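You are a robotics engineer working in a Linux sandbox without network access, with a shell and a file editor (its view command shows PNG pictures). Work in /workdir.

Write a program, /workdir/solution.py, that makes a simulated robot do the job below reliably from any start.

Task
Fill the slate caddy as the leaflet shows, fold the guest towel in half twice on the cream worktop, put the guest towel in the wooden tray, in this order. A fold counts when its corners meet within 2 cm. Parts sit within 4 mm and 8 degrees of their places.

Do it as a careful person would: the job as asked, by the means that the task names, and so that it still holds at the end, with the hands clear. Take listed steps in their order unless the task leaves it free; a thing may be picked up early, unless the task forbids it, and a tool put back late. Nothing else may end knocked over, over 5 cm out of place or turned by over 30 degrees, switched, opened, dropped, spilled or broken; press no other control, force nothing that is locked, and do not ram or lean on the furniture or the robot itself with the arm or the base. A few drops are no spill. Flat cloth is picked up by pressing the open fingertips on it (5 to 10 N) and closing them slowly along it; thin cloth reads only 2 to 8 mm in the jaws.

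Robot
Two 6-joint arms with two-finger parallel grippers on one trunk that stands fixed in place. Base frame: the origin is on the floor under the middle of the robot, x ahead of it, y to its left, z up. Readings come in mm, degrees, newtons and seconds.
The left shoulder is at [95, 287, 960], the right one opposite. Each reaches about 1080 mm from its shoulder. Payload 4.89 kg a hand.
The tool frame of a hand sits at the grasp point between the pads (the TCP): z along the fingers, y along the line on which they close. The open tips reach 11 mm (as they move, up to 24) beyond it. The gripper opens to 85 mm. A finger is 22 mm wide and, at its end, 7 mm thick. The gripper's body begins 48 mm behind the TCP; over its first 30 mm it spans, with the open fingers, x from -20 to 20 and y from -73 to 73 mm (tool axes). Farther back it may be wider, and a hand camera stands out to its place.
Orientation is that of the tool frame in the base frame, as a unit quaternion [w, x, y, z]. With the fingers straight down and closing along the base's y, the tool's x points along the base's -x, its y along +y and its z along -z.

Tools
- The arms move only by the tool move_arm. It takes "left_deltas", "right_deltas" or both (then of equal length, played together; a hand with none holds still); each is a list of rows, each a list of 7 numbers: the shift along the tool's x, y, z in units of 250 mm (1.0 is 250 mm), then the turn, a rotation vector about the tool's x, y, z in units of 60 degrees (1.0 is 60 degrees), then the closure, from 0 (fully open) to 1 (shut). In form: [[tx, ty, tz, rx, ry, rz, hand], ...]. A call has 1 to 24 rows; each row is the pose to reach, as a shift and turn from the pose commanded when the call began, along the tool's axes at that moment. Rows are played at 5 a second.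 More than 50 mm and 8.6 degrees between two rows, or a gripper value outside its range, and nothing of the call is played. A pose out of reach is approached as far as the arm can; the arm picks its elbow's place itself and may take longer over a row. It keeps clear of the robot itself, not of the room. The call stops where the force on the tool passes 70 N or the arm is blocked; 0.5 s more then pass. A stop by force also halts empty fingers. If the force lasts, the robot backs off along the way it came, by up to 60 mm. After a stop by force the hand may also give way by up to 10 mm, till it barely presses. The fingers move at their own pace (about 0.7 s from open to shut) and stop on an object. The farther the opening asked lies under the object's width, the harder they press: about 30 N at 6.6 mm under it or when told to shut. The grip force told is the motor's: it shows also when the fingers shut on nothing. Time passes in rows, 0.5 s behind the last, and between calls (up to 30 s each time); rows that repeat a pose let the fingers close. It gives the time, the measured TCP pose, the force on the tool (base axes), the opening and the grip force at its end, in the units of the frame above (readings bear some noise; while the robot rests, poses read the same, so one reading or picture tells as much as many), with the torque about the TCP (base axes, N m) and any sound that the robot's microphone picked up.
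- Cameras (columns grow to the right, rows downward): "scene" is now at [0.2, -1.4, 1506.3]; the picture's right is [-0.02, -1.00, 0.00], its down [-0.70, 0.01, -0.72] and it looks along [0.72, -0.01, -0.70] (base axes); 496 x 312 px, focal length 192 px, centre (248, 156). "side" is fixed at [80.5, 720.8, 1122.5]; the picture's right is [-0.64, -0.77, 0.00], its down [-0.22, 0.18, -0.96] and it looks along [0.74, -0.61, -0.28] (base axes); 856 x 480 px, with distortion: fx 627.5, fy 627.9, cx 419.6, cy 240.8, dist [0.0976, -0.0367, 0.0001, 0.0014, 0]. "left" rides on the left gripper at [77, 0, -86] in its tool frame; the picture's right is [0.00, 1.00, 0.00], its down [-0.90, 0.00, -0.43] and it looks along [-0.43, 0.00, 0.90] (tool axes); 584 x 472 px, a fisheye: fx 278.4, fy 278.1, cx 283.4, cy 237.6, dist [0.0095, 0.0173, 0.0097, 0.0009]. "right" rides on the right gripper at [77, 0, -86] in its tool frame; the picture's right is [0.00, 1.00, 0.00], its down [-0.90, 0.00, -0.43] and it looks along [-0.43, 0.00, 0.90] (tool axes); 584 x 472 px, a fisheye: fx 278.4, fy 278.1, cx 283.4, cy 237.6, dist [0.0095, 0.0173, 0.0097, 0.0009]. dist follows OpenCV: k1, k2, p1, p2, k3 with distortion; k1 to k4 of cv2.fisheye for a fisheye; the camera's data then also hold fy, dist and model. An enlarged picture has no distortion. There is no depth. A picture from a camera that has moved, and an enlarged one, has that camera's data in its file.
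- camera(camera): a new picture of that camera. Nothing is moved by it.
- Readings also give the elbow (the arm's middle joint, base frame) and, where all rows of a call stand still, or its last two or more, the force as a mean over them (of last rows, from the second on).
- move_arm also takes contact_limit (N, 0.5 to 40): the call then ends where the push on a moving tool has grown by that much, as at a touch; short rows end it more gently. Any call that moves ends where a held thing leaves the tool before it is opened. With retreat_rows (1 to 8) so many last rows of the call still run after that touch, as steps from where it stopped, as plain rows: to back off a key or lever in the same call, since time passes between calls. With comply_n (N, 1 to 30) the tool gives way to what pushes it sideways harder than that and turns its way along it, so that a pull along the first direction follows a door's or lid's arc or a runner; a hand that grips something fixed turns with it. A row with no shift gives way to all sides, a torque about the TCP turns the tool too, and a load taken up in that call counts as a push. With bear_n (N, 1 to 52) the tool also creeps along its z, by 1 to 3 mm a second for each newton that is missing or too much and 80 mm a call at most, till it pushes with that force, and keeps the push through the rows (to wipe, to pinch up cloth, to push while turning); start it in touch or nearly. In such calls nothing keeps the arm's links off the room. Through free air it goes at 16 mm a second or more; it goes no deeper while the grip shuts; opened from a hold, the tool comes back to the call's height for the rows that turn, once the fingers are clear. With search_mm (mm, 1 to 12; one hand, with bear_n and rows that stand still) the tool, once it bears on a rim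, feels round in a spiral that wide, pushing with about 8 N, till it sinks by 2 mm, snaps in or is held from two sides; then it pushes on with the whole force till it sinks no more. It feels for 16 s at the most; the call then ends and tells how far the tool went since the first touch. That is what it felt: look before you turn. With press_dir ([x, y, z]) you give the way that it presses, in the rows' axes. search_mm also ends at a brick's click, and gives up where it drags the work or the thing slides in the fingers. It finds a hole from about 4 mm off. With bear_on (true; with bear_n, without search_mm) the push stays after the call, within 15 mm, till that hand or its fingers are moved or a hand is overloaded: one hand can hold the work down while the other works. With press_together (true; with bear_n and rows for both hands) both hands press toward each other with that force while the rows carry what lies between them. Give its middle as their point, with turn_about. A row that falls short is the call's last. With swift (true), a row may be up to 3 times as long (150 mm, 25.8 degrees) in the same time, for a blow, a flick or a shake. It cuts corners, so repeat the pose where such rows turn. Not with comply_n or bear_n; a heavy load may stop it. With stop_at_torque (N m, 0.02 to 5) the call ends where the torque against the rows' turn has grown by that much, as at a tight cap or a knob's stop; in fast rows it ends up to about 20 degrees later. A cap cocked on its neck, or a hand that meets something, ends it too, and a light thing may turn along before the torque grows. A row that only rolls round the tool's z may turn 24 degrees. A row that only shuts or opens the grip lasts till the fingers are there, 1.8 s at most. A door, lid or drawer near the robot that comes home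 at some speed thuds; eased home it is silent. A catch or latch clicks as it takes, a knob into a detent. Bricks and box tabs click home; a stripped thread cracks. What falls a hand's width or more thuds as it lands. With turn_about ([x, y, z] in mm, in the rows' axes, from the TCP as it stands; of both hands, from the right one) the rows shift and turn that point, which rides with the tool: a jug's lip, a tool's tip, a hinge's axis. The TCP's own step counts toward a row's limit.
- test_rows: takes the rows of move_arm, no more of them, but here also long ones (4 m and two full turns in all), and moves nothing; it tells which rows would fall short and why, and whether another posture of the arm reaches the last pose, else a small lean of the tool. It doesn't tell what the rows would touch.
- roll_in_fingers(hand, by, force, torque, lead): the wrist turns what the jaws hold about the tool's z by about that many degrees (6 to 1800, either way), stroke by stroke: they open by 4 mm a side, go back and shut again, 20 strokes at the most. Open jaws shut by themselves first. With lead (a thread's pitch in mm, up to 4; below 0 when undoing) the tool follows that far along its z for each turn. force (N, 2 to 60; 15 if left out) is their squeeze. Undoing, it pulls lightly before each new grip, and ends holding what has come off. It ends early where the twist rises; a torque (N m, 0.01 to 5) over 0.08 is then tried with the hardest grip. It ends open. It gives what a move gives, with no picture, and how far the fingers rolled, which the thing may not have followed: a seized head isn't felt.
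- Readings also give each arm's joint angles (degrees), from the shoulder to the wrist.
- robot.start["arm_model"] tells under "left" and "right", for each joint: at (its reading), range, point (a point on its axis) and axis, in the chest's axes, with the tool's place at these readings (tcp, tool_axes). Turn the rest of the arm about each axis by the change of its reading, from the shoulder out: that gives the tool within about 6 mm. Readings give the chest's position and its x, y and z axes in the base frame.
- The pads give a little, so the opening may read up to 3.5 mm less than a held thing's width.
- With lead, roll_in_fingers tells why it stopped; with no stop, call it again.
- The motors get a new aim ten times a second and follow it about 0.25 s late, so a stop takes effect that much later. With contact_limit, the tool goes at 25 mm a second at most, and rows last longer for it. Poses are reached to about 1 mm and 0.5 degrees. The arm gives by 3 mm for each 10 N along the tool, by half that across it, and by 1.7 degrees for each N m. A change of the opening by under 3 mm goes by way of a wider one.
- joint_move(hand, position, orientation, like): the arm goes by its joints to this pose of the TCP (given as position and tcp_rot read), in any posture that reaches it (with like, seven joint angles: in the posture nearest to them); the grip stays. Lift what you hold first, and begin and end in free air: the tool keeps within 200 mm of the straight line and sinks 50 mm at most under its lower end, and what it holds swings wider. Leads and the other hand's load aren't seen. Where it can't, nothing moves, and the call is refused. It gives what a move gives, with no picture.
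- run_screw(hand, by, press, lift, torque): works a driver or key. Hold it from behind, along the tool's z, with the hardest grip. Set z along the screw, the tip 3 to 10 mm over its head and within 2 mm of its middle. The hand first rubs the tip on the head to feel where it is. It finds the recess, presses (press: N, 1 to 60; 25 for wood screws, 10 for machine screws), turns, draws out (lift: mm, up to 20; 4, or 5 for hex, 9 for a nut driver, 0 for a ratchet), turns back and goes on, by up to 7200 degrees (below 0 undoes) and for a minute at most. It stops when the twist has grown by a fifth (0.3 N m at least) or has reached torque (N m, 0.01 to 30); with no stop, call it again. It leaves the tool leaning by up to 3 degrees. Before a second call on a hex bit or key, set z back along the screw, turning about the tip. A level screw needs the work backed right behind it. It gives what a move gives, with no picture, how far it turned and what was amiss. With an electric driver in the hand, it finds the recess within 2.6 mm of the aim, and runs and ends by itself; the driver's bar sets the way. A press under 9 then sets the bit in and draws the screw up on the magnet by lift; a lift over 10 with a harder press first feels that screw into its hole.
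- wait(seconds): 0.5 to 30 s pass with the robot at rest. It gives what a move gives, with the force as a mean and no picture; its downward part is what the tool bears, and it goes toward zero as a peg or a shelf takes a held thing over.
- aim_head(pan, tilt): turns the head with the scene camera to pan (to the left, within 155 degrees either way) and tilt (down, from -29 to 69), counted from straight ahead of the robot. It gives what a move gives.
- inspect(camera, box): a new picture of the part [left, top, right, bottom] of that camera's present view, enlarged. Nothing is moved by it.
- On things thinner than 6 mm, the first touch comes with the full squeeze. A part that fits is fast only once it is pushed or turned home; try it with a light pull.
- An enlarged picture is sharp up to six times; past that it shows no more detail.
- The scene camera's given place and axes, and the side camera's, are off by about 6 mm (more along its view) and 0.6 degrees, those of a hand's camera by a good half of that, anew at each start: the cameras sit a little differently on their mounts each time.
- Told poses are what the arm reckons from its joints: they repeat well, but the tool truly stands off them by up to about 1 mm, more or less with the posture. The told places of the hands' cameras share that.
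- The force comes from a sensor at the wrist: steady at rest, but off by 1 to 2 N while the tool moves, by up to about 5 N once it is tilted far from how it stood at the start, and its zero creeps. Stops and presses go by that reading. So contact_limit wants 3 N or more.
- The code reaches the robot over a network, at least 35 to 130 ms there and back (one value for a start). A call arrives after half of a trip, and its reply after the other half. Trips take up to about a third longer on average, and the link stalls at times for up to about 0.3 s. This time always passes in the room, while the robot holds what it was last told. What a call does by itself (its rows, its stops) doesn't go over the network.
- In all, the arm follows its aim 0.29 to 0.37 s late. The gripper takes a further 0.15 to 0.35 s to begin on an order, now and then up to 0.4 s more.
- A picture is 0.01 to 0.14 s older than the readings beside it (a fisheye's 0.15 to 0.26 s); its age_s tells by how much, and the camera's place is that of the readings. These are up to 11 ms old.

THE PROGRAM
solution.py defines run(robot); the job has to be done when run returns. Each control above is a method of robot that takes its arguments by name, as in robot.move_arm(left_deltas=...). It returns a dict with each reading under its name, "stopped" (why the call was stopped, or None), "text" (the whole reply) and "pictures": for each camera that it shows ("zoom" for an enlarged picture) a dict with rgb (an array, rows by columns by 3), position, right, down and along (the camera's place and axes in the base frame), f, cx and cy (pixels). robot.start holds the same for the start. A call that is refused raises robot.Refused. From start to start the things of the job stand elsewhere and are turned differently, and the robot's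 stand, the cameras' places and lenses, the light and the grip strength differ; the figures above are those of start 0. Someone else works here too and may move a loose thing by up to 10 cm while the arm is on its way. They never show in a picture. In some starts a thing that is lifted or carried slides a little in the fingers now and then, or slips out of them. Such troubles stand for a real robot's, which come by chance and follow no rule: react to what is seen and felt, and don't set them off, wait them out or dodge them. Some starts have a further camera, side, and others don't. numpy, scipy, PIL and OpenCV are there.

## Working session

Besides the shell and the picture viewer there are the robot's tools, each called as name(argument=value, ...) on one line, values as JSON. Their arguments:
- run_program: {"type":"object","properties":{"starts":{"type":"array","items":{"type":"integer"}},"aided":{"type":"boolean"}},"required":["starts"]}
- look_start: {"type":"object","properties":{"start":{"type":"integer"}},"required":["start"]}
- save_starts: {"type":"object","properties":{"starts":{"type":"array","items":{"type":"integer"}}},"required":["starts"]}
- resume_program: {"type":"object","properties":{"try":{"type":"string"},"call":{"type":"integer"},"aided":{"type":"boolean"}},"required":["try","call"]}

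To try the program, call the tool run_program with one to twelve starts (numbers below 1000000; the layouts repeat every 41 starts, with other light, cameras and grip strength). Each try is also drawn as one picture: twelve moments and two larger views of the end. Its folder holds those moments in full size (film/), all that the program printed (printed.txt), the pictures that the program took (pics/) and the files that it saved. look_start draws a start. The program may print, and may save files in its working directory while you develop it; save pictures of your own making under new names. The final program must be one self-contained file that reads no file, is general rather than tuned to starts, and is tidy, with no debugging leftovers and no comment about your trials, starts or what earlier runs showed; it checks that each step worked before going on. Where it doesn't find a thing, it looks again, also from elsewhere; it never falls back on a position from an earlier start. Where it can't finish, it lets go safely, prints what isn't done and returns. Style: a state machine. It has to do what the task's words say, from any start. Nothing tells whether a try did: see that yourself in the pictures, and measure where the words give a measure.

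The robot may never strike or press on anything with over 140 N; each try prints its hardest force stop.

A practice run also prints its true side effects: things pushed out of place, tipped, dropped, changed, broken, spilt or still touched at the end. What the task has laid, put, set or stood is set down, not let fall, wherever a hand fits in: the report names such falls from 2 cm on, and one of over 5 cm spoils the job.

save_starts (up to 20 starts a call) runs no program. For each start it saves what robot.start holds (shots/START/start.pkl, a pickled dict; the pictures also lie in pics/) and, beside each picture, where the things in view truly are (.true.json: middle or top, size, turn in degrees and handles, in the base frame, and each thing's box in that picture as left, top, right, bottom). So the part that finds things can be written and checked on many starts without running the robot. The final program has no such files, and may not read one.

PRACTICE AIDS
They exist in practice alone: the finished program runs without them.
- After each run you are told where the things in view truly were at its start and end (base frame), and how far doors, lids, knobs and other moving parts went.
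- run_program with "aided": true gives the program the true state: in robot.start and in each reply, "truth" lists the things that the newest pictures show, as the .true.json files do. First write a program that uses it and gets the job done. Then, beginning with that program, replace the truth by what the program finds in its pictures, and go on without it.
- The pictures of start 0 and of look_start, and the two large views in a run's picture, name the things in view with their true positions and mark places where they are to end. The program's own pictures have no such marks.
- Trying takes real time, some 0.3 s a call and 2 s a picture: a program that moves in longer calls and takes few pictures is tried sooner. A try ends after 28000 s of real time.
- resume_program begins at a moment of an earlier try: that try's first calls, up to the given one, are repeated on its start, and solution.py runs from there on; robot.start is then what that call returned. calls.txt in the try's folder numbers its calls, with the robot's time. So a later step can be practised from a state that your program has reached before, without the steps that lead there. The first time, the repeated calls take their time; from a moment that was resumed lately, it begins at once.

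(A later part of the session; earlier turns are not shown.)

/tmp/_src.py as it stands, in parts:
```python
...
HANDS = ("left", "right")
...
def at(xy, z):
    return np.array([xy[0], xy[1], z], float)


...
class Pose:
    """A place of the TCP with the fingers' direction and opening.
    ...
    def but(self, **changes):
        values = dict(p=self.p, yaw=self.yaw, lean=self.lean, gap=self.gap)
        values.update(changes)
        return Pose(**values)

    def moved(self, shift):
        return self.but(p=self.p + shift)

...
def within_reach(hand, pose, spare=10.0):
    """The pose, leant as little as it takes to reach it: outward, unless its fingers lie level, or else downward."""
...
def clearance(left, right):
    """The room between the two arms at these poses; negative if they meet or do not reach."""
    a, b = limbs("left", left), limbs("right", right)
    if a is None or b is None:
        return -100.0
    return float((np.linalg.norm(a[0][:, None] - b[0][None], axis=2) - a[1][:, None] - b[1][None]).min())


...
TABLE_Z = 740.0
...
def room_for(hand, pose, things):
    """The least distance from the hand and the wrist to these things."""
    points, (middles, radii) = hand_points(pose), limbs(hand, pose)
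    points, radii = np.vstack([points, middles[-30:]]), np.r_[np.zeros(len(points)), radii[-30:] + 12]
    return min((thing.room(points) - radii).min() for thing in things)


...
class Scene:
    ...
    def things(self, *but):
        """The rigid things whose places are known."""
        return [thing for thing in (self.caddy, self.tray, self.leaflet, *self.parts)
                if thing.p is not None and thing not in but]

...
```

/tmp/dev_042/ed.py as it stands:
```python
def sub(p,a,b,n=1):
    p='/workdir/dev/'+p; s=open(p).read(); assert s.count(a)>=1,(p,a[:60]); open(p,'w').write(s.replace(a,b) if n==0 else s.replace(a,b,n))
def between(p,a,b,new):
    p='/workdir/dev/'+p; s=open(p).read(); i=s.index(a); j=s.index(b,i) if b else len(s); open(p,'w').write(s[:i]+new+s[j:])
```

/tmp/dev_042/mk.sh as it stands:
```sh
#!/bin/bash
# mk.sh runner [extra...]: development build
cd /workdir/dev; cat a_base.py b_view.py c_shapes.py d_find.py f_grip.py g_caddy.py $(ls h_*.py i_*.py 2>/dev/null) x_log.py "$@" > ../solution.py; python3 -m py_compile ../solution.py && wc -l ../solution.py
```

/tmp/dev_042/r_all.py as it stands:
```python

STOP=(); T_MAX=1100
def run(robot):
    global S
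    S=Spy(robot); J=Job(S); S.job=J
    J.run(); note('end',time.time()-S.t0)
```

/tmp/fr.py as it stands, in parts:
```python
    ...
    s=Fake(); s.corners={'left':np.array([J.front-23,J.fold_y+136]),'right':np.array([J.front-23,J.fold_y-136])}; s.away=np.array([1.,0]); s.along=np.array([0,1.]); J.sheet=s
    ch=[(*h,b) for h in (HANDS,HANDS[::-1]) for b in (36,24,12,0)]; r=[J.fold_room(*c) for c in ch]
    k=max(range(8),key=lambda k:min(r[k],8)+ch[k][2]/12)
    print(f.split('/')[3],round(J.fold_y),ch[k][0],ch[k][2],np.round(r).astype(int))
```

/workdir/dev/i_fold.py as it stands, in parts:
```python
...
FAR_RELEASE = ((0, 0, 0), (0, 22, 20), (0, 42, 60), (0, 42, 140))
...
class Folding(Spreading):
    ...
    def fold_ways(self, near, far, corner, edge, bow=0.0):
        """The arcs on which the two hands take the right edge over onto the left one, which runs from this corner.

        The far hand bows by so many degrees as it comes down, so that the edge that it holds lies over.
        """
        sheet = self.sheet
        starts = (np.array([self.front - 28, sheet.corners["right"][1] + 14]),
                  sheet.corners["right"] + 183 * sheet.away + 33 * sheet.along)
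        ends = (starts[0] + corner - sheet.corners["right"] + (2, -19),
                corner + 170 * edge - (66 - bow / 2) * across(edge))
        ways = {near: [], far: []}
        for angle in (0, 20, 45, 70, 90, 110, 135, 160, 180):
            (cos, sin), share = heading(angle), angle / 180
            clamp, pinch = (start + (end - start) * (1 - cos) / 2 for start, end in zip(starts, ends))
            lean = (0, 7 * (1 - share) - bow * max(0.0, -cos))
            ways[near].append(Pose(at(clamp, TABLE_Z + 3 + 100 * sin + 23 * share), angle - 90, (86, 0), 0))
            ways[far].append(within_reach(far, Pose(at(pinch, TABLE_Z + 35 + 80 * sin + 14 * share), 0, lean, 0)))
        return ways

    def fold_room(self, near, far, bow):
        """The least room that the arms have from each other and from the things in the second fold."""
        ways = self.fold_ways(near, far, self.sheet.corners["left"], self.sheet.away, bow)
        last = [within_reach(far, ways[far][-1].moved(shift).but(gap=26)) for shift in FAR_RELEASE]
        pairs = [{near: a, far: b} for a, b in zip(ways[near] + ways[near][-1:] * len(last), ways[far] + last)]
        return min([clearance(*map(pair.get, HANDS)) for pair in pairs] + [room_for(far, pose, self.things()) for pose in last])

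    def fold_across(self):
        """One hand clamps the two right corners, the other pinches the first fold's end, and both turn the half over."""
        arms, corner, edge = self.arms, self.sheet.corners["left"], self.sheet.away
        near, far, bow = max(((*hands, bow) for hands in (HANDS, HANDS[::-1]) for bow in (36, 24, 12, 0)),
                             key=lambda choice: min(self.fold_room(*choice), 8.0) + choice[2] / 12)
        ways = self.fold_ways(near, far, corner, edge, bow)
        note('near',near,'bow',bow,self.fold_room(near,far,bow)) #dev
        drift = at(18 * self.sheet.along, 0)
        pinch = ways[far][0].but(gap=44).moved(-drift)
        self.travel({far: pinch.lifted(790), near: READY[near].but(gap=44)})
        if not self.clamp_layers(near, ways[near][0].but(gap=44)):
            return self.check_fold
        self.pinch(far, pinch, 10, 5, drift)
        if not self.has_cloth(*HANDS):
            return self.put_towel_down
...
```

```bash
cd /workdir/dev; python3 - <<'E'
from ed import *
f='i_fold.py'
sub(f,'''            ways[near].append(Pose(at(clamp, TABLE_Z + 3 + 100 * sin + 23 * share), angle - 90, (86, 0), 0))
''','''            level = Pose(at(clamp, TABLE_Z + 3 + 100 * sin + 23 * share), angle - 90, (86, 0), 0)
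            ways[near].append(within_reach(near, level, spare=0.0))
''')
between(f,'    def fold_room(self','    def fold_across(self','''    def fold_merit(self, near, far, bow):
        """Rates a way to make the second fold by the room for the arms, how level the clamp stays, and the bow."""
        ways = self.fold_ways(near, far, self.sheet.corners["left"], self.sheet.away, bow)
        last = [within_reach(far, ways[far][-1].moved(shift).but(gap=26)) for shift in FAR_RELEASE]
        pairs = [{near: a, far: b} for a, b in zip(ways[near] + ways[near][-1:] * len(last), ways[far] + last)]
        rooms = [clearance(*map(pair.get, HANDS)) for pair in pairs] + [room_for(far, pose, self.things()) for pose in last]
        return min(8.0, *rooms) + (ways[near][0].slant + ways[near][-1].slant / 2) + bow / 12

''')
sub(f,'key=lambda choice: min(self.fold_room(*choice), 8.0) + choice[2] / 12)','key=lambda choice: self.fold_merit(*choice))')
sub(f,'self.fold_room(near,far,bow))','self.fold_merit(near,far,bow)-140,ways[near][-1].slant)')
E
cd ..; sed -i 's/J.fold_room(\*c)/J.fold_merit(*c)-140/; s/key=lambda k:min(r\[k\],8)+ch\[k\]\[2\]\/12/key=lambda k:r[k]/' /tmp/fr.py; dev/py /tmp/fr.py | awk '{k=$2" "$3" "$4" "$6" "$7" "$8" "$9" "$10" "$11; if(!(k in s)){s[k]=1; print}}'; dev/mk.sh r_all.py
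```

```text
0 -59 left 36 [ 0 -1 -2 -3 -6 -7 -8 -9]
1 -159 left 36 [  0  -1  -2  -3 -20 -21 -22 -23]
4 -59 left 36 [  0  -1  -2  -3 -12 -13 -14 -15]
5 -9 left 36 [-2 -3 -4 -5 -6 -7 -8 -9]
11 -159 left 36 [  0  -1  -2  -3 -14 -15 -16 -17]
13 41 right 36 [-4 -5 -6 -7  0 -1 -2 -3]
19 -109 left 36 [  0  -1  -2  -3 -16 -17 -18 -19]
33 -109 left 36 [  0  -1  -2  -3 -10 -11 -12 -13]
2730 ../solution.py
```

run_program(starts=[19,24,39,5,17,36,41,44,49,51,53,55], aided=true)

```text
start 19: the program ran to its end; ended at 558 s after 342 calls; force stops 0; side effects: hk towel is still touched; picture: runs/045_start19/film.png
truly, at the start (base frame, mm): slate caddy middle [782.0, 165.0, 753.0], turned -63.0 degrees; mini shampoo middle [778.0, 299.0, 780.0], turned 68.0 degrees; mini conditioner middle [719.0, 425.0, 780.0], turned -32.0 degrees; mini lotion middle [630.0, 358.0, 780.0], turned 93.0 degrees; mini shower gel middle [647.0, 301.0, 780.0], turned 64.0 degrees; guest soap middle [870.0, 310.0, 770.0], turned -108.0 degrees; dental kit middle [769.0, 390.0, 782.0], turned 120.0 degrees; guest towel middle [794.0, -66.0, 761.0], its own corners [[830.0, 19.0, 743.0], [746.0, -90.0, 743.0], [725.0, -178.0, 750.0], [876.0, -23.0, 744.0]], 26% lying open; cream worktop top [955.0, -50.0, 740.0], turned -90.0 degrees; towel tray top [770.0, -385.0, 746.0], turned -90.0 degrees; wooden tray middle [770.0, -385.0, 751.0], turned -90.0 degrees
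truly, at the end (base frame, mm): slate caddy middle [782.0, 165.0, 753.0], turned -63.0 degrees; mini shampoo middle [685.0, 115.0, 786.0], turned 66.0 degrees; mini conditioner middle [724.0, 135.0, 786.0], turned -50.0 degrees; mini lotion middle [764.0, 155.0, 786.0], turned 91.0 degrees; mini shower gel middle [802.0, 175.0, 786.0], turned 107.0 degrees; guest soap middle [841.0, 195.0, 776.0], turned -63.0 degrees; dental kit middle [881.0, 216.0, 788.0], turned 118.0 degrees; guest towel middle [665.0, -46.0, 752.0], its own corners [[566.0, 12.0, 759.0], [567.0, 20.0, 751.0], [580.0, 24.0, 729.0], [582.0, 19.0, 719.0]], 27% lying open; cream worktop top [955.0, -50.0, 740.0], turned -90.0 degrees; towel tray top [770.0, -385.0, 746.0], turned -90.0 degrees; wooden tray middle [770.0, -385.0, 751.0], turned -90.0 degrees; leaflet middle [1095.0, 103.0, 873.0], turned -77.0 degrees
fold_across: an arm fell short of its pose
put_towel_down: an arm fell short of its pose
put_towel_down: an arm fell short of its pose
put_towel_down: an arm fell short of its pose
put_towel_down: an arm fell short of its pose
put_towel_down: an arm fell short of its pose
put_towel_down: an arm fell short of its pose
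put_towel_down: an arm fell short of its pose
put_towel_down: an arm fell short of its pose
put_towel_down: an arm fell short of its pose
put_towel_down: an arm fell short of its pose
put_towel_down: an arm fell short of its pose
put_towel_down: an arm fell short of its pose
The hands could not be cleared: an arm fell short of its pose
Not done: the towel is not in the tray.

start 24: the program ran to its end; ended at 562 s after 336 calls; force stops 0; side effects: none; picture: runs/045_start24/film.png
truly, at the start (base frame, mm): slate caddy middle [828.0, 96.0, 753.0], turned 80.0 degrees; mini shampoo middle [740.0, 373.0, 780.0], turned -148.0 degrees; mini conditioner middle [709.0, 219.0, 780.0], turned -169.0 degrees; mini lotion middle [810.0, 232.0, 780.0], turned -49.0 degrees; mini shower gel middle [789.0, 477.0, 780.0], turned 165.0 degrees; guest soap middle [896.0, 209.0, 770.0], turned 161.0 degrees; dental kit middle [940.0, 322.0, 782.0], turned -166.0 degrees; guest towel middle [794.0, -116.0, 761.0], its own corners [[830.0, -31.0, 743.0], [746.0, -140.0, 743.0], [725.0, -228.0, 750.0], [876.0, -73.0, 744.0]], 26% lying open; cream worktop top [955.0, -100.0, 740.0], turned -90.0 degrees; towel tray top [770.0, -435.0, 746.0], turned -90.0 degrees; wooden tray middle [770.0, -435.0, 751.0], turned -90.0 degrees
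truly, at the end (base frame, mm): slate caddy middle [830.0, 96.0, 753.0], turned 80.0 degrees; mini shampoo middle [937.0, 78.0, 786.0], turned -158.0 degrees; mini conditioner middle [895.0, 85.0, 786.0], turned -179.0 degrees; mini lotion middle [852.0, 92.0, 786.0], turned -64.0 degrees; mini shower gel middle [809.0, 100.0, 786.0], turned 137.0 degrees; guest soap middle [766.0, 108.0, 776.0], turned 80.0 degrees; dental kit middle [721.0, 115.0, 788.0], turned -98.0 degrees; guest towel middle [767.0, -428.0, 758.0], its own corners [[660.0, -375.0, 770.0], [663.0, -367.0, 760.0], [668.0, -364.0, 754.0], [665.0, -366.0, 749.0]], 27% lying open; cream worktop top [955.0, -100.0, 740.0], turned -90.0 degrees; towel tray top [769.0, -435.0, 746.0], turned -90.0 degrees

start 39: the program ran to its end; ended at 452 s after 285 calls; force stops 0; side effects: none; picture: runs/045_start39/film.png
truly, at the start (base frame, mm): slate caddy middle [811.0, 86.0, 753.0], turned 81.0 degrees; mini shampoo middle [791.0, 177.0, 780.0], turned 51.0 degrees; mini conditioner middle [713.0, 252.0, 780.0], turned 41.0 degrees; mini lotion middle [757.0, 340.0, 780.0], turned 101.0 degrees; mini shower gel middle [821.0, 318.0, 780.0], turned 74.0 degrees; guest soap middle [879.0, 252.0, 770.0], turned 104.0 degrees; dental kit middle [919.0, 172.0, 782.0], turned 95.0 degrees; guest towel middle [794.0, -116.0, 761.0], its own corners [[830.0, -31.0, 743.0], [746.0, -140.0, 743.0], [725.0, -228.0, 750.0], [876.0, -73.0, 744.0]], 26% lying open; cream worktop top [955.0, -100.0, 740.0], turned -90.0 degrees; towel tray top [770.0, -435.0, 746.0], turned -90.0 degrees; wooden tray middle [770.0, -435.0, 751.0], turned -90.0 degrees
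truly, at the end (base frame, mm): slate caddy middle [813.0, 86.0, 753.0], turned 81.0 degrees; mini shampoo middle [921.0, 68.0, 786.0], turned 56.0 degrees; mini conditioner middle [879.0, 75.0, 786.0], turned 32.0 degrees; mini lotion middle [835.0, 83.0, 786.0], turned 92.0 degrees; mini shower gel middle [792.0, 89.0, 786.0], turned 64.0 degrees; guest soap middle [749.0, 96.0, 776.0], turned 80.0 degrees; dental kit middle [704.0, 104.0, 788.0], turned 81.0 degrees; guest towel middle [765.0, -432.0, 759.0], its own corners [[670.0, -366.0, 755.0], [665.0, -368.0, 749.0], [656.0, -380.0, 766.0], [665.0, -368.0, 760.0]], 26% lying open; cream worktop top [955.0, -100.0, 740.0], turned -90.0 degrees; towel tray top [770.0, -435.0, 746.0], turned -90.0 degrees

start 5: the program ran to its end; ended at 477 s after 278 calls; force stops 0; side effects: none; picture: runs/045_start5/film.png
truly, at the start (base frame, mm): slate caddy middle [815.0, 215.0, 753.0], turned 87.0 degrees; mini shampoo middle [722.0, 499.0, 780.0], turned -5.0 degrees; mini conditioner middle [652.0, 340.0, 780.0], turned 126.0 degrees; mini lotion middle [906.0, 527.0, 780.0], turned 138.0 degrees; mini shower gel middle [798.0, 444.0, 780.0], turned 70.0 degrees; guest soap middle [810.0, 387.0, 770.0], turned 37.0 degrees; dental kit middle [714.0, 315.0, 782.0], turned 58.0 degrees; guest towel middle [790.0, -9.0, 762.0], its own corners [[831.0, 74.0, 743.0], [738.0, -29.0, 743.0], [711.0, -116.0, 752.0], [871.0, 23.0, 744.0]], 26% lying open; cream worktop top [955.0, 50.0, 740.0], turned -90.0 degrees; towel tray top [770.0, -285.0, 746.0], turned -90.0 degrees; wooden tray middle [770.0, -285.0, 751.0], turned -90.0 degrees; leaflet middle [1078.0, 267.0, 873.0], turned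 -92.0 degrees
truly, at the end (base frame, mm): slate caddy middle [815.0, 215.0, 753.0], turned 87.0 degrees; mini shampoo middle [925.0, 209.0, 786.0], turned -23.0 degrees; mini conditioner middle [881.0, 211.0, 786.0], turned 122.0 degrees; mini lotion middle [836.0, 213.0, 786.0], turned 120.0 degrees; mini shower gel middle [793.0, 216.0, 786.0], turned 52.0 degrees; guest soap middle [750.0, 217.0, 776.0], turned 88.0 degrees; dental kit middle [704.0, 220.0, 788.0], turned 85.0 degrees; guest towel middle [766.0, -283.0, 759.0], its own corners [[668.0, -222.0, 755.0], [667.0, -220.0, 749.0], [656.0, -238.0, 767.0], [661.0, -224.0, 761.0]], 27% lying open; cream worktop top [955.0, 50.0, 740.0], turned -90.0 degrees; towel tray top [770.0, -285.0, 746.0], turned -90.0 degrees

start 17: the program ran to its end; ended at 488 s after 284 calls; force stops 0; side effects: none; picture: runs/045_start17/film.png
truly, at the start (base frame, mm): slate caddy middle [776.0, 280.0, 753.0], turned -81.0 degrees; mini shampoo middle [743.0, 446.0, 780.0], turned 53.0 degrees; mini conditioner middle [756.0, 384.0, 780.0], turned 79.0 degrees; mini lotion middle [859.0, 509.0, 780.0], turned -7.0 degrees; mini shower gel middle [602.0, 499.0, 780.0], turned 117.0 degrees; guest soap middle [652.0, 644.0, 770.0], turned -176.0 degrees; dental kit middle [696.0, 395.0, 782.0], turned 173.0 degrees; guest towel middle [755.0, 42.0, 761.0], its own corners [[822.0, 104.0, 743.0], [702.0, 38.0, 743.0], [653.0, -35.0, 749.0], [854.0, 44.0, 743.0]], 26% lying open; cream worktop top [955.0, 100.0, 740.0], turned -90.0 degrees; towel tray top [770.0, -235.0, 746.0], turned -90.0 degrees; wooden tray middle [770.0, -235.0, 751.0], turned -90.0 degrees
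truly, at the end (base frame, mm): slate caddy middle [776.0, 280.0, 753.0], turned -81.0 degrees; mini shampoo middle [668.0, 263.0, 786.0], turned 33.0 degrees; mini conditioner middle [711.0, 269.0, 786.0], turned 103.0 degrees; mini lotion middle [753.0, 277.0, 786.0], turned -27.0 degrees; mini shower gel middle [798.0, 284.0, 786.0], turned 96.0 degrees; guest soap middle [841.0, 290.0, 776.0], turned 98.0 degrees; dental kit middle [886.0, 298.0, 788.0], turned -82.0 degrees; guest towel middle [767.0, -236.0, 758.0], its own corners [[669.0, -168.0, 755.0], [667.0, -171.0, 749.0], [663.0, -180.0, 767.0], [669.0, -169.0, 760.0]], 27% lying open; cream worktop top [955.0, 100.0, 740.0], turned -90.0 degrees; towel tray top [770.0, -235.0, 746.0], turned -90.0 degrees

start 36: the program ran to its end; ended at 492 s after 308 calls; force stops 0; side effects: hk towel is still touched; picture: runs/045_start36/film.png
truly, at the start (base frame, mm): slate caddy middle [773.0, 243.0, 753.0], turned 92.0 degrees; mini shampoo middle [717.0, 436.0, 780.0], turned 140.0 degrees; mini conditioner middle [743.0, 522.0, 780.0], turned 175.0 degrees; mini lotion middle [814.0, 436.0, 780.0], turned -38.0 degrees; mini shower gel middle [761.0, 612.0, 780.0], turned -86.0 degrees; guest soap middle [927.0, 340.0, 770.0], turned -162.0 degrees; dental kit middle [963.0, 547.0, 782.0], turned 5.0 degrees; guest towel middle [759.0, 0.0, 761.0], its own corners [[821.0, 61.0, 743.0], [706.0, -6.0, 743.0], [659.0, -82.0, 746.0], [856.0, 8.0, 743.0]], 26% lying open; cream worktop top [955.0, 50.0, 740.0], turned -90.0 degrees; towel tray top [770.0, -285.0, 746.0], turned -90.0 degrees; wooden tray middle [770.0, -285.0, 751.0], turned -90.0 degrees
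truly, at the end (base frame, mm): slate caddy middle [778.0, 244.0, 753.0], turned 92.0 degrees; mini shampoo middle [889.0, 247.0, 786.0], turned 126.0 degrees; mini conditioner middle [845.0, 246.0, 786.0], turned 162.0 degrees; mini lotion middle [801.0, 245.0, 786.0], turned -52.0 degrees; mini shower gel middle [756.0, 243.0, 786.0], turned -121.0 degrees; guest soap middle [713.0, 242.0, 776.0], turned -88.0 degrees; dental kit middle [667.0, 241.0, 788.0], turned 90.0 degrees; guest towel middle [655.0, 63.0, 750.0], its own corners [[579.0, 137.0, 719.0], [589.0, 131.0, 710.0], [556.0, 127.0, 755.0], [556.0, 126.0, 749.0]], 27% lying open; cream worktop top [955.0, 50.0, 740.0], turned -90.0 degrees; towel tray top [770.0, -285.0, 746.0], turned -90.0 degrees; wooden tray middle [770.0, -285.0, 751.0], turned -90.0 degrees; leaflet middle [1131.0, 226.0, 873.0], turned -92.0 degrees
fold_across: an arm fell short of its pose
put_towel_down: an arm fell short of its pose
put_towel_down: an arm fell short of its pose
put_towel_down: an arm fell short of its pose
put_towel_down: an arm fell short of its pose
put_towel_down: an arm fell short of its pose
put_towel_down: an arm fell short of its pose
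put_towel_down: an arm fell short of its pose
put_towel_down: an arm fell short of its pose
put_towel_down: an arm fell short of its pose
put_towel_down: an arm fell short of its pose
put_towel_down: an arm fell short of its pose
put_towel_down: an arm fell short of its pose
The hands could not be cleared: an arm fell short of its pose
Not done: the towel is not in the tray.

start 41: the program ran to its end; ended at 434 s after 305 calls; force stops 0; side effects: hk towel is still touched; picture: runs/045_start41/film.png
truly, at the start (base frame, mm): slate caddy middle [807.0, 306.0, 753.0], turned -85.0 degrees; mini shampoo middle [830.0, 526.0, 780.0], turned 172.0 degrees; mini conditioner middle [709.0, 460.0, 780.0], turned 136.0 degrees; mini lotion middle [757.0, 576.0, 780.0], turned -74.0 degrees; mini shower gel middle [936.0, 408.0, 780.0], turned 3.0 degrees; guest soap middle [857.0, 432.0, 770.0], turned -27.0 degrees; dental kit middle [928.0, 143.0, 782.0], turned -108.0 degrees; guest towel middle [853.0, -72.0, 762.0], its own corners [[858.0, 17.0, 743.0], [818.0, -114.0, 743.0], [831.0, -202.0, 752.0], [909.0, -4.0, 744.0]], 25% lying open; cream worktop top [1005.0, 0.0, 740.0], turned -90.0 degrees; towel tray top [820.0, -335.0, 746.0], turned -90.0 degrees; wooden tray middle [820.0, -335.0, 751.0], turned -90.0 degrees
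truly, at the end (base frame, mm): slate caddy middle [806.0, 307.0, 753.0], turned -84.0 degrees; mini shampoo middle [696.0, 296.0, 786.0], turned 163.0 degrees; mini conditioner middle [741.0, 301.0, 786.0], turned 127.0 degrees; mini lotion middle [784.0, 304.0, 786.0], turned -98.0 degrees; mini shower gel middle [828.0, 309.0, 786.0], turned -6.0 degrees; guest soap middle [871.0, 313.0, 776.0], turned -85.0 degrees; dental kit middle [917.0, 319.0, 788.0], turned -85.0 degrees; guest towel middle [744.0, -124.0, 1022.0], its own corners [[759.0, -66.0, 785.0], [709.0, -140.0, 1015.0], [710.0, -160.0, 1258.0], [724.0, -51.0, 895.0]], 12% lying open; cream worktop top [1005.0, 0.0, 740.0], turned -90.0 degrees; towel tray top [820.0, -335.0, 746.0], turned -90.0 degrees; wooden tray middle [820.0, -335.0, 751.0], turned -90.0 degrees
drop_towel: an arm fell short of its pose
drop_towel: an arm fell short of its pose
drop_towel: an arm fell short of its pose
drop_towel: an arm fell short of its pose
drop_towel: an arm fell short of its pose
drop_towel: an arm fell short of its pose
drop_towel: an arm fell short of its pose
drop_towel: an arm fell short of its pose
drop_towel: an arm fell short of its pose
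drop_towel: an arm fell short of its pose
drop_towel: an arm fell short of its pose
drop_towel: an arm fell short of its pose
drop_towel: an arm fell short of its pose
The hands could not be cleared: an arm fell short of its pose
Not done: the towel is not folded twice; the towel is not in the tray.

start 44: the program ran to its end; ended at 1108 s after 705 calls; force stops 0; side effects: none; picture: runs/045_start44/film.png
truly, at the start (base frame, mm): slate caddy middle [844.0, 64.0, 753.0], turned -94.0 degrees; mini shampoo middle [722.0, 154.0, 780.0], turned 134.0 degrees; mini conditioner middle [760.0, 229.0, 780.0], turned 160.0 degrees; mini lotion middle [665.0, 252.0, 780.0], turned 143.0 degrees; mini shower gel middle [649.0, 387.0, 780.0], turned -124.0 degrees; guest soap middle [948.0, 362.0, 770.0], turned -130.0 degrees; dental kit middle [742.0, 360.0, 782.0], turned -39.0 degrees; guest towel middle [829.0, -149.0, 762.0], its own corners [[830.0, -58.0, 743.0], [794.0, -192.0, 743.0], [808.0, -278.0, 748.0], [888.0, -78.0, 744.0]], 26% lying open; cream worktop top [955.0, -100.0, 740.0], turned -90.0 degrees; towel tray top [770.0, -435.0, 746.0], turned -90.0 degrees; wooden tray middle [770.0, -435.0, 751.0], turned -90.0 degrees
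truly, at the end (base frame, mm): slate caddy middle [844.0, 64.0, 753.0], turned -94.0 degrees; mini shampoo middle [735.0, 73.0, 786.0], turned 129.0 degrees; mini conditioner middle [779.0, 69.0, 786.0], turned -30.0 degrees; mini lotion middle [823.0, 66.0, 786.0], turned 127.0 degrees; mini shower gel middle [866.0, 62.0, 786.0], turned -159.0 degrees; guest soap middle [909.0, 59.0, 776.0], turned -94.0 degrees; dental kit middle [955.0, 57.0, 788.0], turned -94.0 degrees; guest towel middle [758.0, -167.0, 745.0], its own corners [[772.0, -275.0, 751.0], [567.0, -292.0, 733.0], [581.0, -17.0, 743.0], [872.0, -28.0, 749.0]], 80% lying open; cream worktop top [955.0, -100.0, 740.0], turned -90.0 degrees; towel tray top [770.0, -435.0, 746.0], turned -90.0 degrees

start 49: the program ran to its end; ended at 462 s after 271 calls; force stops 0; side effects: hk towel is still touched; picture: runs/045_start49/film.png
truly, at the start (base frame, mm): slate caddy middle [722.0, 284.0, 753.0], turned -3.0 degrees; mini shampoo middle [871.0, 163.0, 780.0], turned 110.0 degrees; mini conditioner middle [799.0, 482.0, 780.0], turned -150.0 degrees; mini lotion middle [747.0, 456.0, 780.0], turned 162.0 degrees; mini shower gel middle [934.0, 459.0, 780.0], turned -119.0 degrees; guest soap middle [822.0, 331.0, 770.0], turned -175.0 degrees; dental kit middle [866.0, 266.0, 782.0], turned 25.0 degrees; guest towel middle [822.0, -31.0, 762.0], its own corners [[892.0, 26.0, 743.0], [769.0, -35.0, 743.0], [716.0, -103.0, 746.0], [917.0, -21.0, 748.0]], 25% lying open; cream worktop top [955.0, 0.0, 740.0], turned -90.0 degrees; towel tray top [770.0, -335.0, 746.0], turned -90.0 degrees; wooden tray middle [770.0, -335.0, 751.0], turned -90.0 degrees
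truly, at the end (base frame, mm): slate caddy middle [722.0, 284.0, 753.0], turned -3.0 degrees; mini shampoo middle [716.0, 174.0, 786.0], turned 61.0 degrees; mini conditioner middle [717.0, 218.0, 786.0], turned 132.0 degrees; mini lotion middle [721.0, 262.0, 786.0], turned -171.0 degrees; mini shower gel middle [724.0, 306.0, 786.0], turned -63.0 degrees; guest soap middle [725.0, 349.0, 776.0], turned -4.0 degrees; dental kit middle [728.0, 395.0, 788.0], turned 177.0 degrees; guest towel middle [668.0, 5.0, 754.0], its own corners [[581.0, 84.0, 748.0], [580.0, 79.0, 732.0], [571.0, 53.0, 784.0], [578.0, 61.0, 787.0]], 27% lying open; cream worktop top [955.0, 0.0, 740.0], turned -90.0 degrees; towel tray top [770.0, -335.0, 746.0], turned -90.0 degrees; leaflet middle [1072.0, 123.0, 873.0], turned -109.0 degrees; wooden tray middle [770.0, -335.0, 751.0], turned -90.0 degrees
fold_across: an arm fell short of its pose
put_towel_down: an arm fell short of its pose
put_towel_down: an arm fell short of its pose
put_towel_down: an arm fell short of its pose
put_towel_down: an arm fell short of its pose
put_towel_down: an arm fell short of its pose
put_towel_down: an arm fell short of its pose
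put_towel_down: an arm fell short of its pose
put_towel_down: an arm fell short of its pose
put_towel_down: an arm fell short of its pose
put_towel_down: an arm fell short of its pose
put_towel_down: an arm fell short of its pose
put_towel_down: an arm fell short of its pose
The hands could not be cleared: an arm fell short of its pose
Not done: the towel is not folded twice; the towel is not in the tray.

start 51: the program ran to its end; ended at 442 s after 267 calls; force stops 0; side effects: hk towel is still touched; picture: runs/045_start51/film.png
truly, at the start (base frame, mm): slate caddy middle [826.0, 204.0, 753.0], turned 103.0 degrees; mini shampoo middle [727.0, 418.0, 780.0], turned 136.0 degrees; mini conditioner middle [902.0, 509.0, 780.0], turned -134.0 degrees; mini lotion middle [759.0, 562.0, 780.0], turned 3.0 degrees; mini shower gel middle [714.0, 361.0, 780.0], turned 135.0 degrees; guest soap middle [843.0, 438.0, 770.0], turned -29.0 degrees; dental kit middle [822.0, 572.0, 782.0], turned -11.0 degrees; guest towel middle [794.0, -16.0, 761.0], its own corners [[830.0, 69.0, 743.0], [746.0, -40.0, 743.0], [725.0, -128.0, 750.0], [876.0, 27.0, 744.0]], 26% lying open; cream worktop top [955.0, 0.0, 740.0], turned -90.0 degrees; towel tray top [770.0, -335.0, 746.0], turned -90.0 degrees
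truly, at the end (base frame, mm): slate caddy middle [824.0, 203.0, 753.0], turned 103.0 degrees; mini shampoo middle [930.0, 229.0, 786.0], turned 122.0 degrees; mini conditioner middle [888.0, 218.0, 786.0], turned -150.0 degrees; mini lotion middle [845.0, 209.0, 786.0], turned -12.0 degrees; mini shower gel middle [803.0, 198.0, 786.0], turned 103.0 degrees; guest soap middle [760.0, 188.0, 776.0], turned -77.0 degrees; dental kit middle [716.0, 178.0, 788.0], turned -74.0 degrees; guest towel middle [669.0, 7.0, 754.0], its own corners [[581.0, 87.0, 748.0], [578.0, 82.0, 738.0], [572.0, 55.0, 788.0], [579.0, 63.0, 787.0]], 27% lying open; cream worktop top [955.0, 0.0, 740.0], turned -90.0 degrees; towel tray top [770.0, -335.0, 746.0], turned -90.0 degrees; wooden tray middle [770.0, -335.0, 751.0], turned -90.0 degrees; leaflet middle [1125.0, 24.0, 873.0], turned -88.0 degrees
fold_across: an arm fell short of its pose
put_towel_down: an arm fell short of its pose
put_towel_down: an arm fell short of its pose
put_towel_down: an arm fell short of its pose
put_towel_down: an arm fell short of its pose
put_towel_down: an arm fell short of its pose
put_towel_down: an arm fell short of its pose
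put_towel_down: an arm fell short of its pose
put_towel_down: an arm fell short of its pose
put_towel_down: an arm fell short of its pose
put_towel_down: an arm fell short of its pose
put_towel_down: an arm fell short of its pose
put_towel_down: an arm fell short of its pose
The hands could not be cleared: an arm fell short of its pose
Not done: the towel is not folded twice; the towel is not in the tray.

start 53: the program ran to its end; ended at 1114 s after 630 calls; force stops 0; side effects: hk towel is still touched; picture: runs/045_start53/film.png
truly, at the start (base frame, mm): slate caddy middle [858.0, 205.0, 753.0], turned -99.0 degrees; mini shampoo middle [760.0, 488.0, 780.0], turned 178.0 degrees; mini conditioner middle [944.0, 458.0, 780.0], turned -61.0 degrees; mini lotion middle [870.0, 465.0, 780.0], turned -77.0 degrees; mini shower gel middle [734.0, 406.0, 780.0], turned 39.0 degrees; guest soap middle [753.0, 327.0, 770.0], turned -96.0 degrees; dental kit middle [863.0, 354.0, 782.0], turned -97.0 degrees; guest towel middle [788.0, -55.0, 762.0], its own corners [[807.0, 28.0, 743.0], [744.0, -89.0, 743.0], [740.0, -176.0, 748.0], [855.0, -1.0, 744.0]], 26% lying open; cream worktop top [1005.0, 0.0, 740.0], turned -90.0 degrees; towel tray top [820.0, -335.0, 746.0], turned -90.0 degrees; wooden tray middle [820.0, -335.0, 751.0], turned -90.0 degrees
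truly, at the end (base frame, mm): slate caddy middle [858.0, 205.0, 753.0], turned -99.0 degrees; mini shampoo middle [751.0, 223.0, 786.0], turned 153.0 degrees; mini conditioner middle [793.0, 216.0, 786.0], turned -85.0 degrees; mini lotion middle [837.0, 209.0, 786.0], turned -101.0 degrees; mini shower gel middle [881.0, 201.0, 786.0], turned 21.0 degrees; guest soap middle [922.0, 195.0, 776.0], turned -100.0 degrees; dental kit middle [968.0, 187.0, 788.0], turned -100.0 degrees; guest towel middle [750.0, -141.0, 1051.0], its own corners [[725.0, -163.0, 829.0], [725.0, -86.0, 1138.0], [705.0, -105.0, 1161.0], [749.0, -119.0, 852.0]], 9% lying open; cream worktop top [1005.0, 0.0, 740.0], turned -90.0 degrees; towel tray top [820.0, -335.0, 746.0], turned -90.0 degrees; leaflet middle [1139.0, 82.0, 873.0], turned -91.0 degrees

start 55: the program ran to its end; ended at 474 s after 276 calls; force stops 0; side effects: none; picture: runs/045_start55/film.png
truly, at the start (base frame, mm): slate caddy middle [824.0, 88.0, 753.0], turned 88.0 degrees; mini shampoo middle [722.0, 207.0, 780.0], turned -19.0 degrees; mini conditioner middle [878.0, 224.0, 780.0], turned -119.0 degrees; mini lotion middle [722.0, 456.0, 780.0], turned 75.0 degrees; mini shower gel middle [812.0, 236.0, 780.0], turned 109.0 degrees; guest soap middle [700.0, 316.0, 770.0], turned -165.0 degrees; dental kit middle [797.0, 383.0, 782.0], turned 9.0 degrees; guest towel middle [794.0, -116.0, 761.0], its own corners [[830.0, -31.0, 743.0], [746.0, -140.0, 743.0], [725.0, -228.0, 750.0], [876.0, -73.0, 744.0]], 26% lying open; cream worktop top [955.0, -100.0, 740.0], turned -90.0 degrees; towel tray top [770.0, -435.0, 746.0], turned -90.0 degrees; wooden tray middle [770.0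, -435.0, 751.0], turned -90.0 degrees
truly, at the end (base frame, mm): slate caddy middle [831.0, 87.0, 753.0], turned 88.0 degrees; mini shampoo middle [940.0, 85.0, 786.0], turned -37.0 degrees; mini conditioner middle [897.0, 86.0, 786.0], turned -137.0 degrees; mini lotion middle [853.0, 88.0, 786.0], turned 42.0 degrees; mini shower gel middle [809.0, 89.0, 786.0], turned 92.0 degrees; guest soap middle [767.0, 90.0, 776.0], turned -92.0 degrees; dental kit middle [720.0, 92.0, 788.0], turned 88.0 degrees; guest towel middle [766.0, -435.0, 758.0], its own corners [[663.0, -373.0, 755.0], [665.0, -371.0, 749.0], [663.0, -380.0, 766.0], [670.0, -367.0, 761.0]], 27% lying open; cream worktop top [955.0, -100.0, 740.0], turned -90.0 degrees; towel tray top [770.0, -435.0, 746.0], turned -90.0 degrees
```

```bash
cd /workdir; ls runs | tail -15; for s in 19 36 49 51 41; do echo "== $s"; grep -n -m3 SHORT runs/045_start$s/log.txt | cut -c1-700; done
```

```text
044_start33
044_start4
044_start9
045_start17
045_start19
045_start24
045_start36
045_start39
045_start41
045_start44
045_start49
045_start5
045_start51
045_start53
045_start55
== 19
238:[316 533s] SHORT t: 533.2
260:[318 536s] SHORT t: 535.7
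281:[320 538s] SHORT t: 537.5
== 36
235:[282 466s] SHORT t: 466.2
257:[284 469s] SHORT t: 468.7
278:[286 471s] SHORT t: 470.6
== 49
203:[245 436s] SHORT t: 436.2
225:[247 439s] SHORT t: 438.7
246:[249 441s] SHORT t: 440.6
== 51
202:[241 416s] SHORT t: 415.9
224:[243 418s] SHORT t: 418.5
245:[245 420s] SHORT t: 420.4
== 41
213:[279 410s] SHORT t: 410.1
235:[281 412s] SHORT t: 412.0
257:[283 414s] SHORT t: 413.8
```

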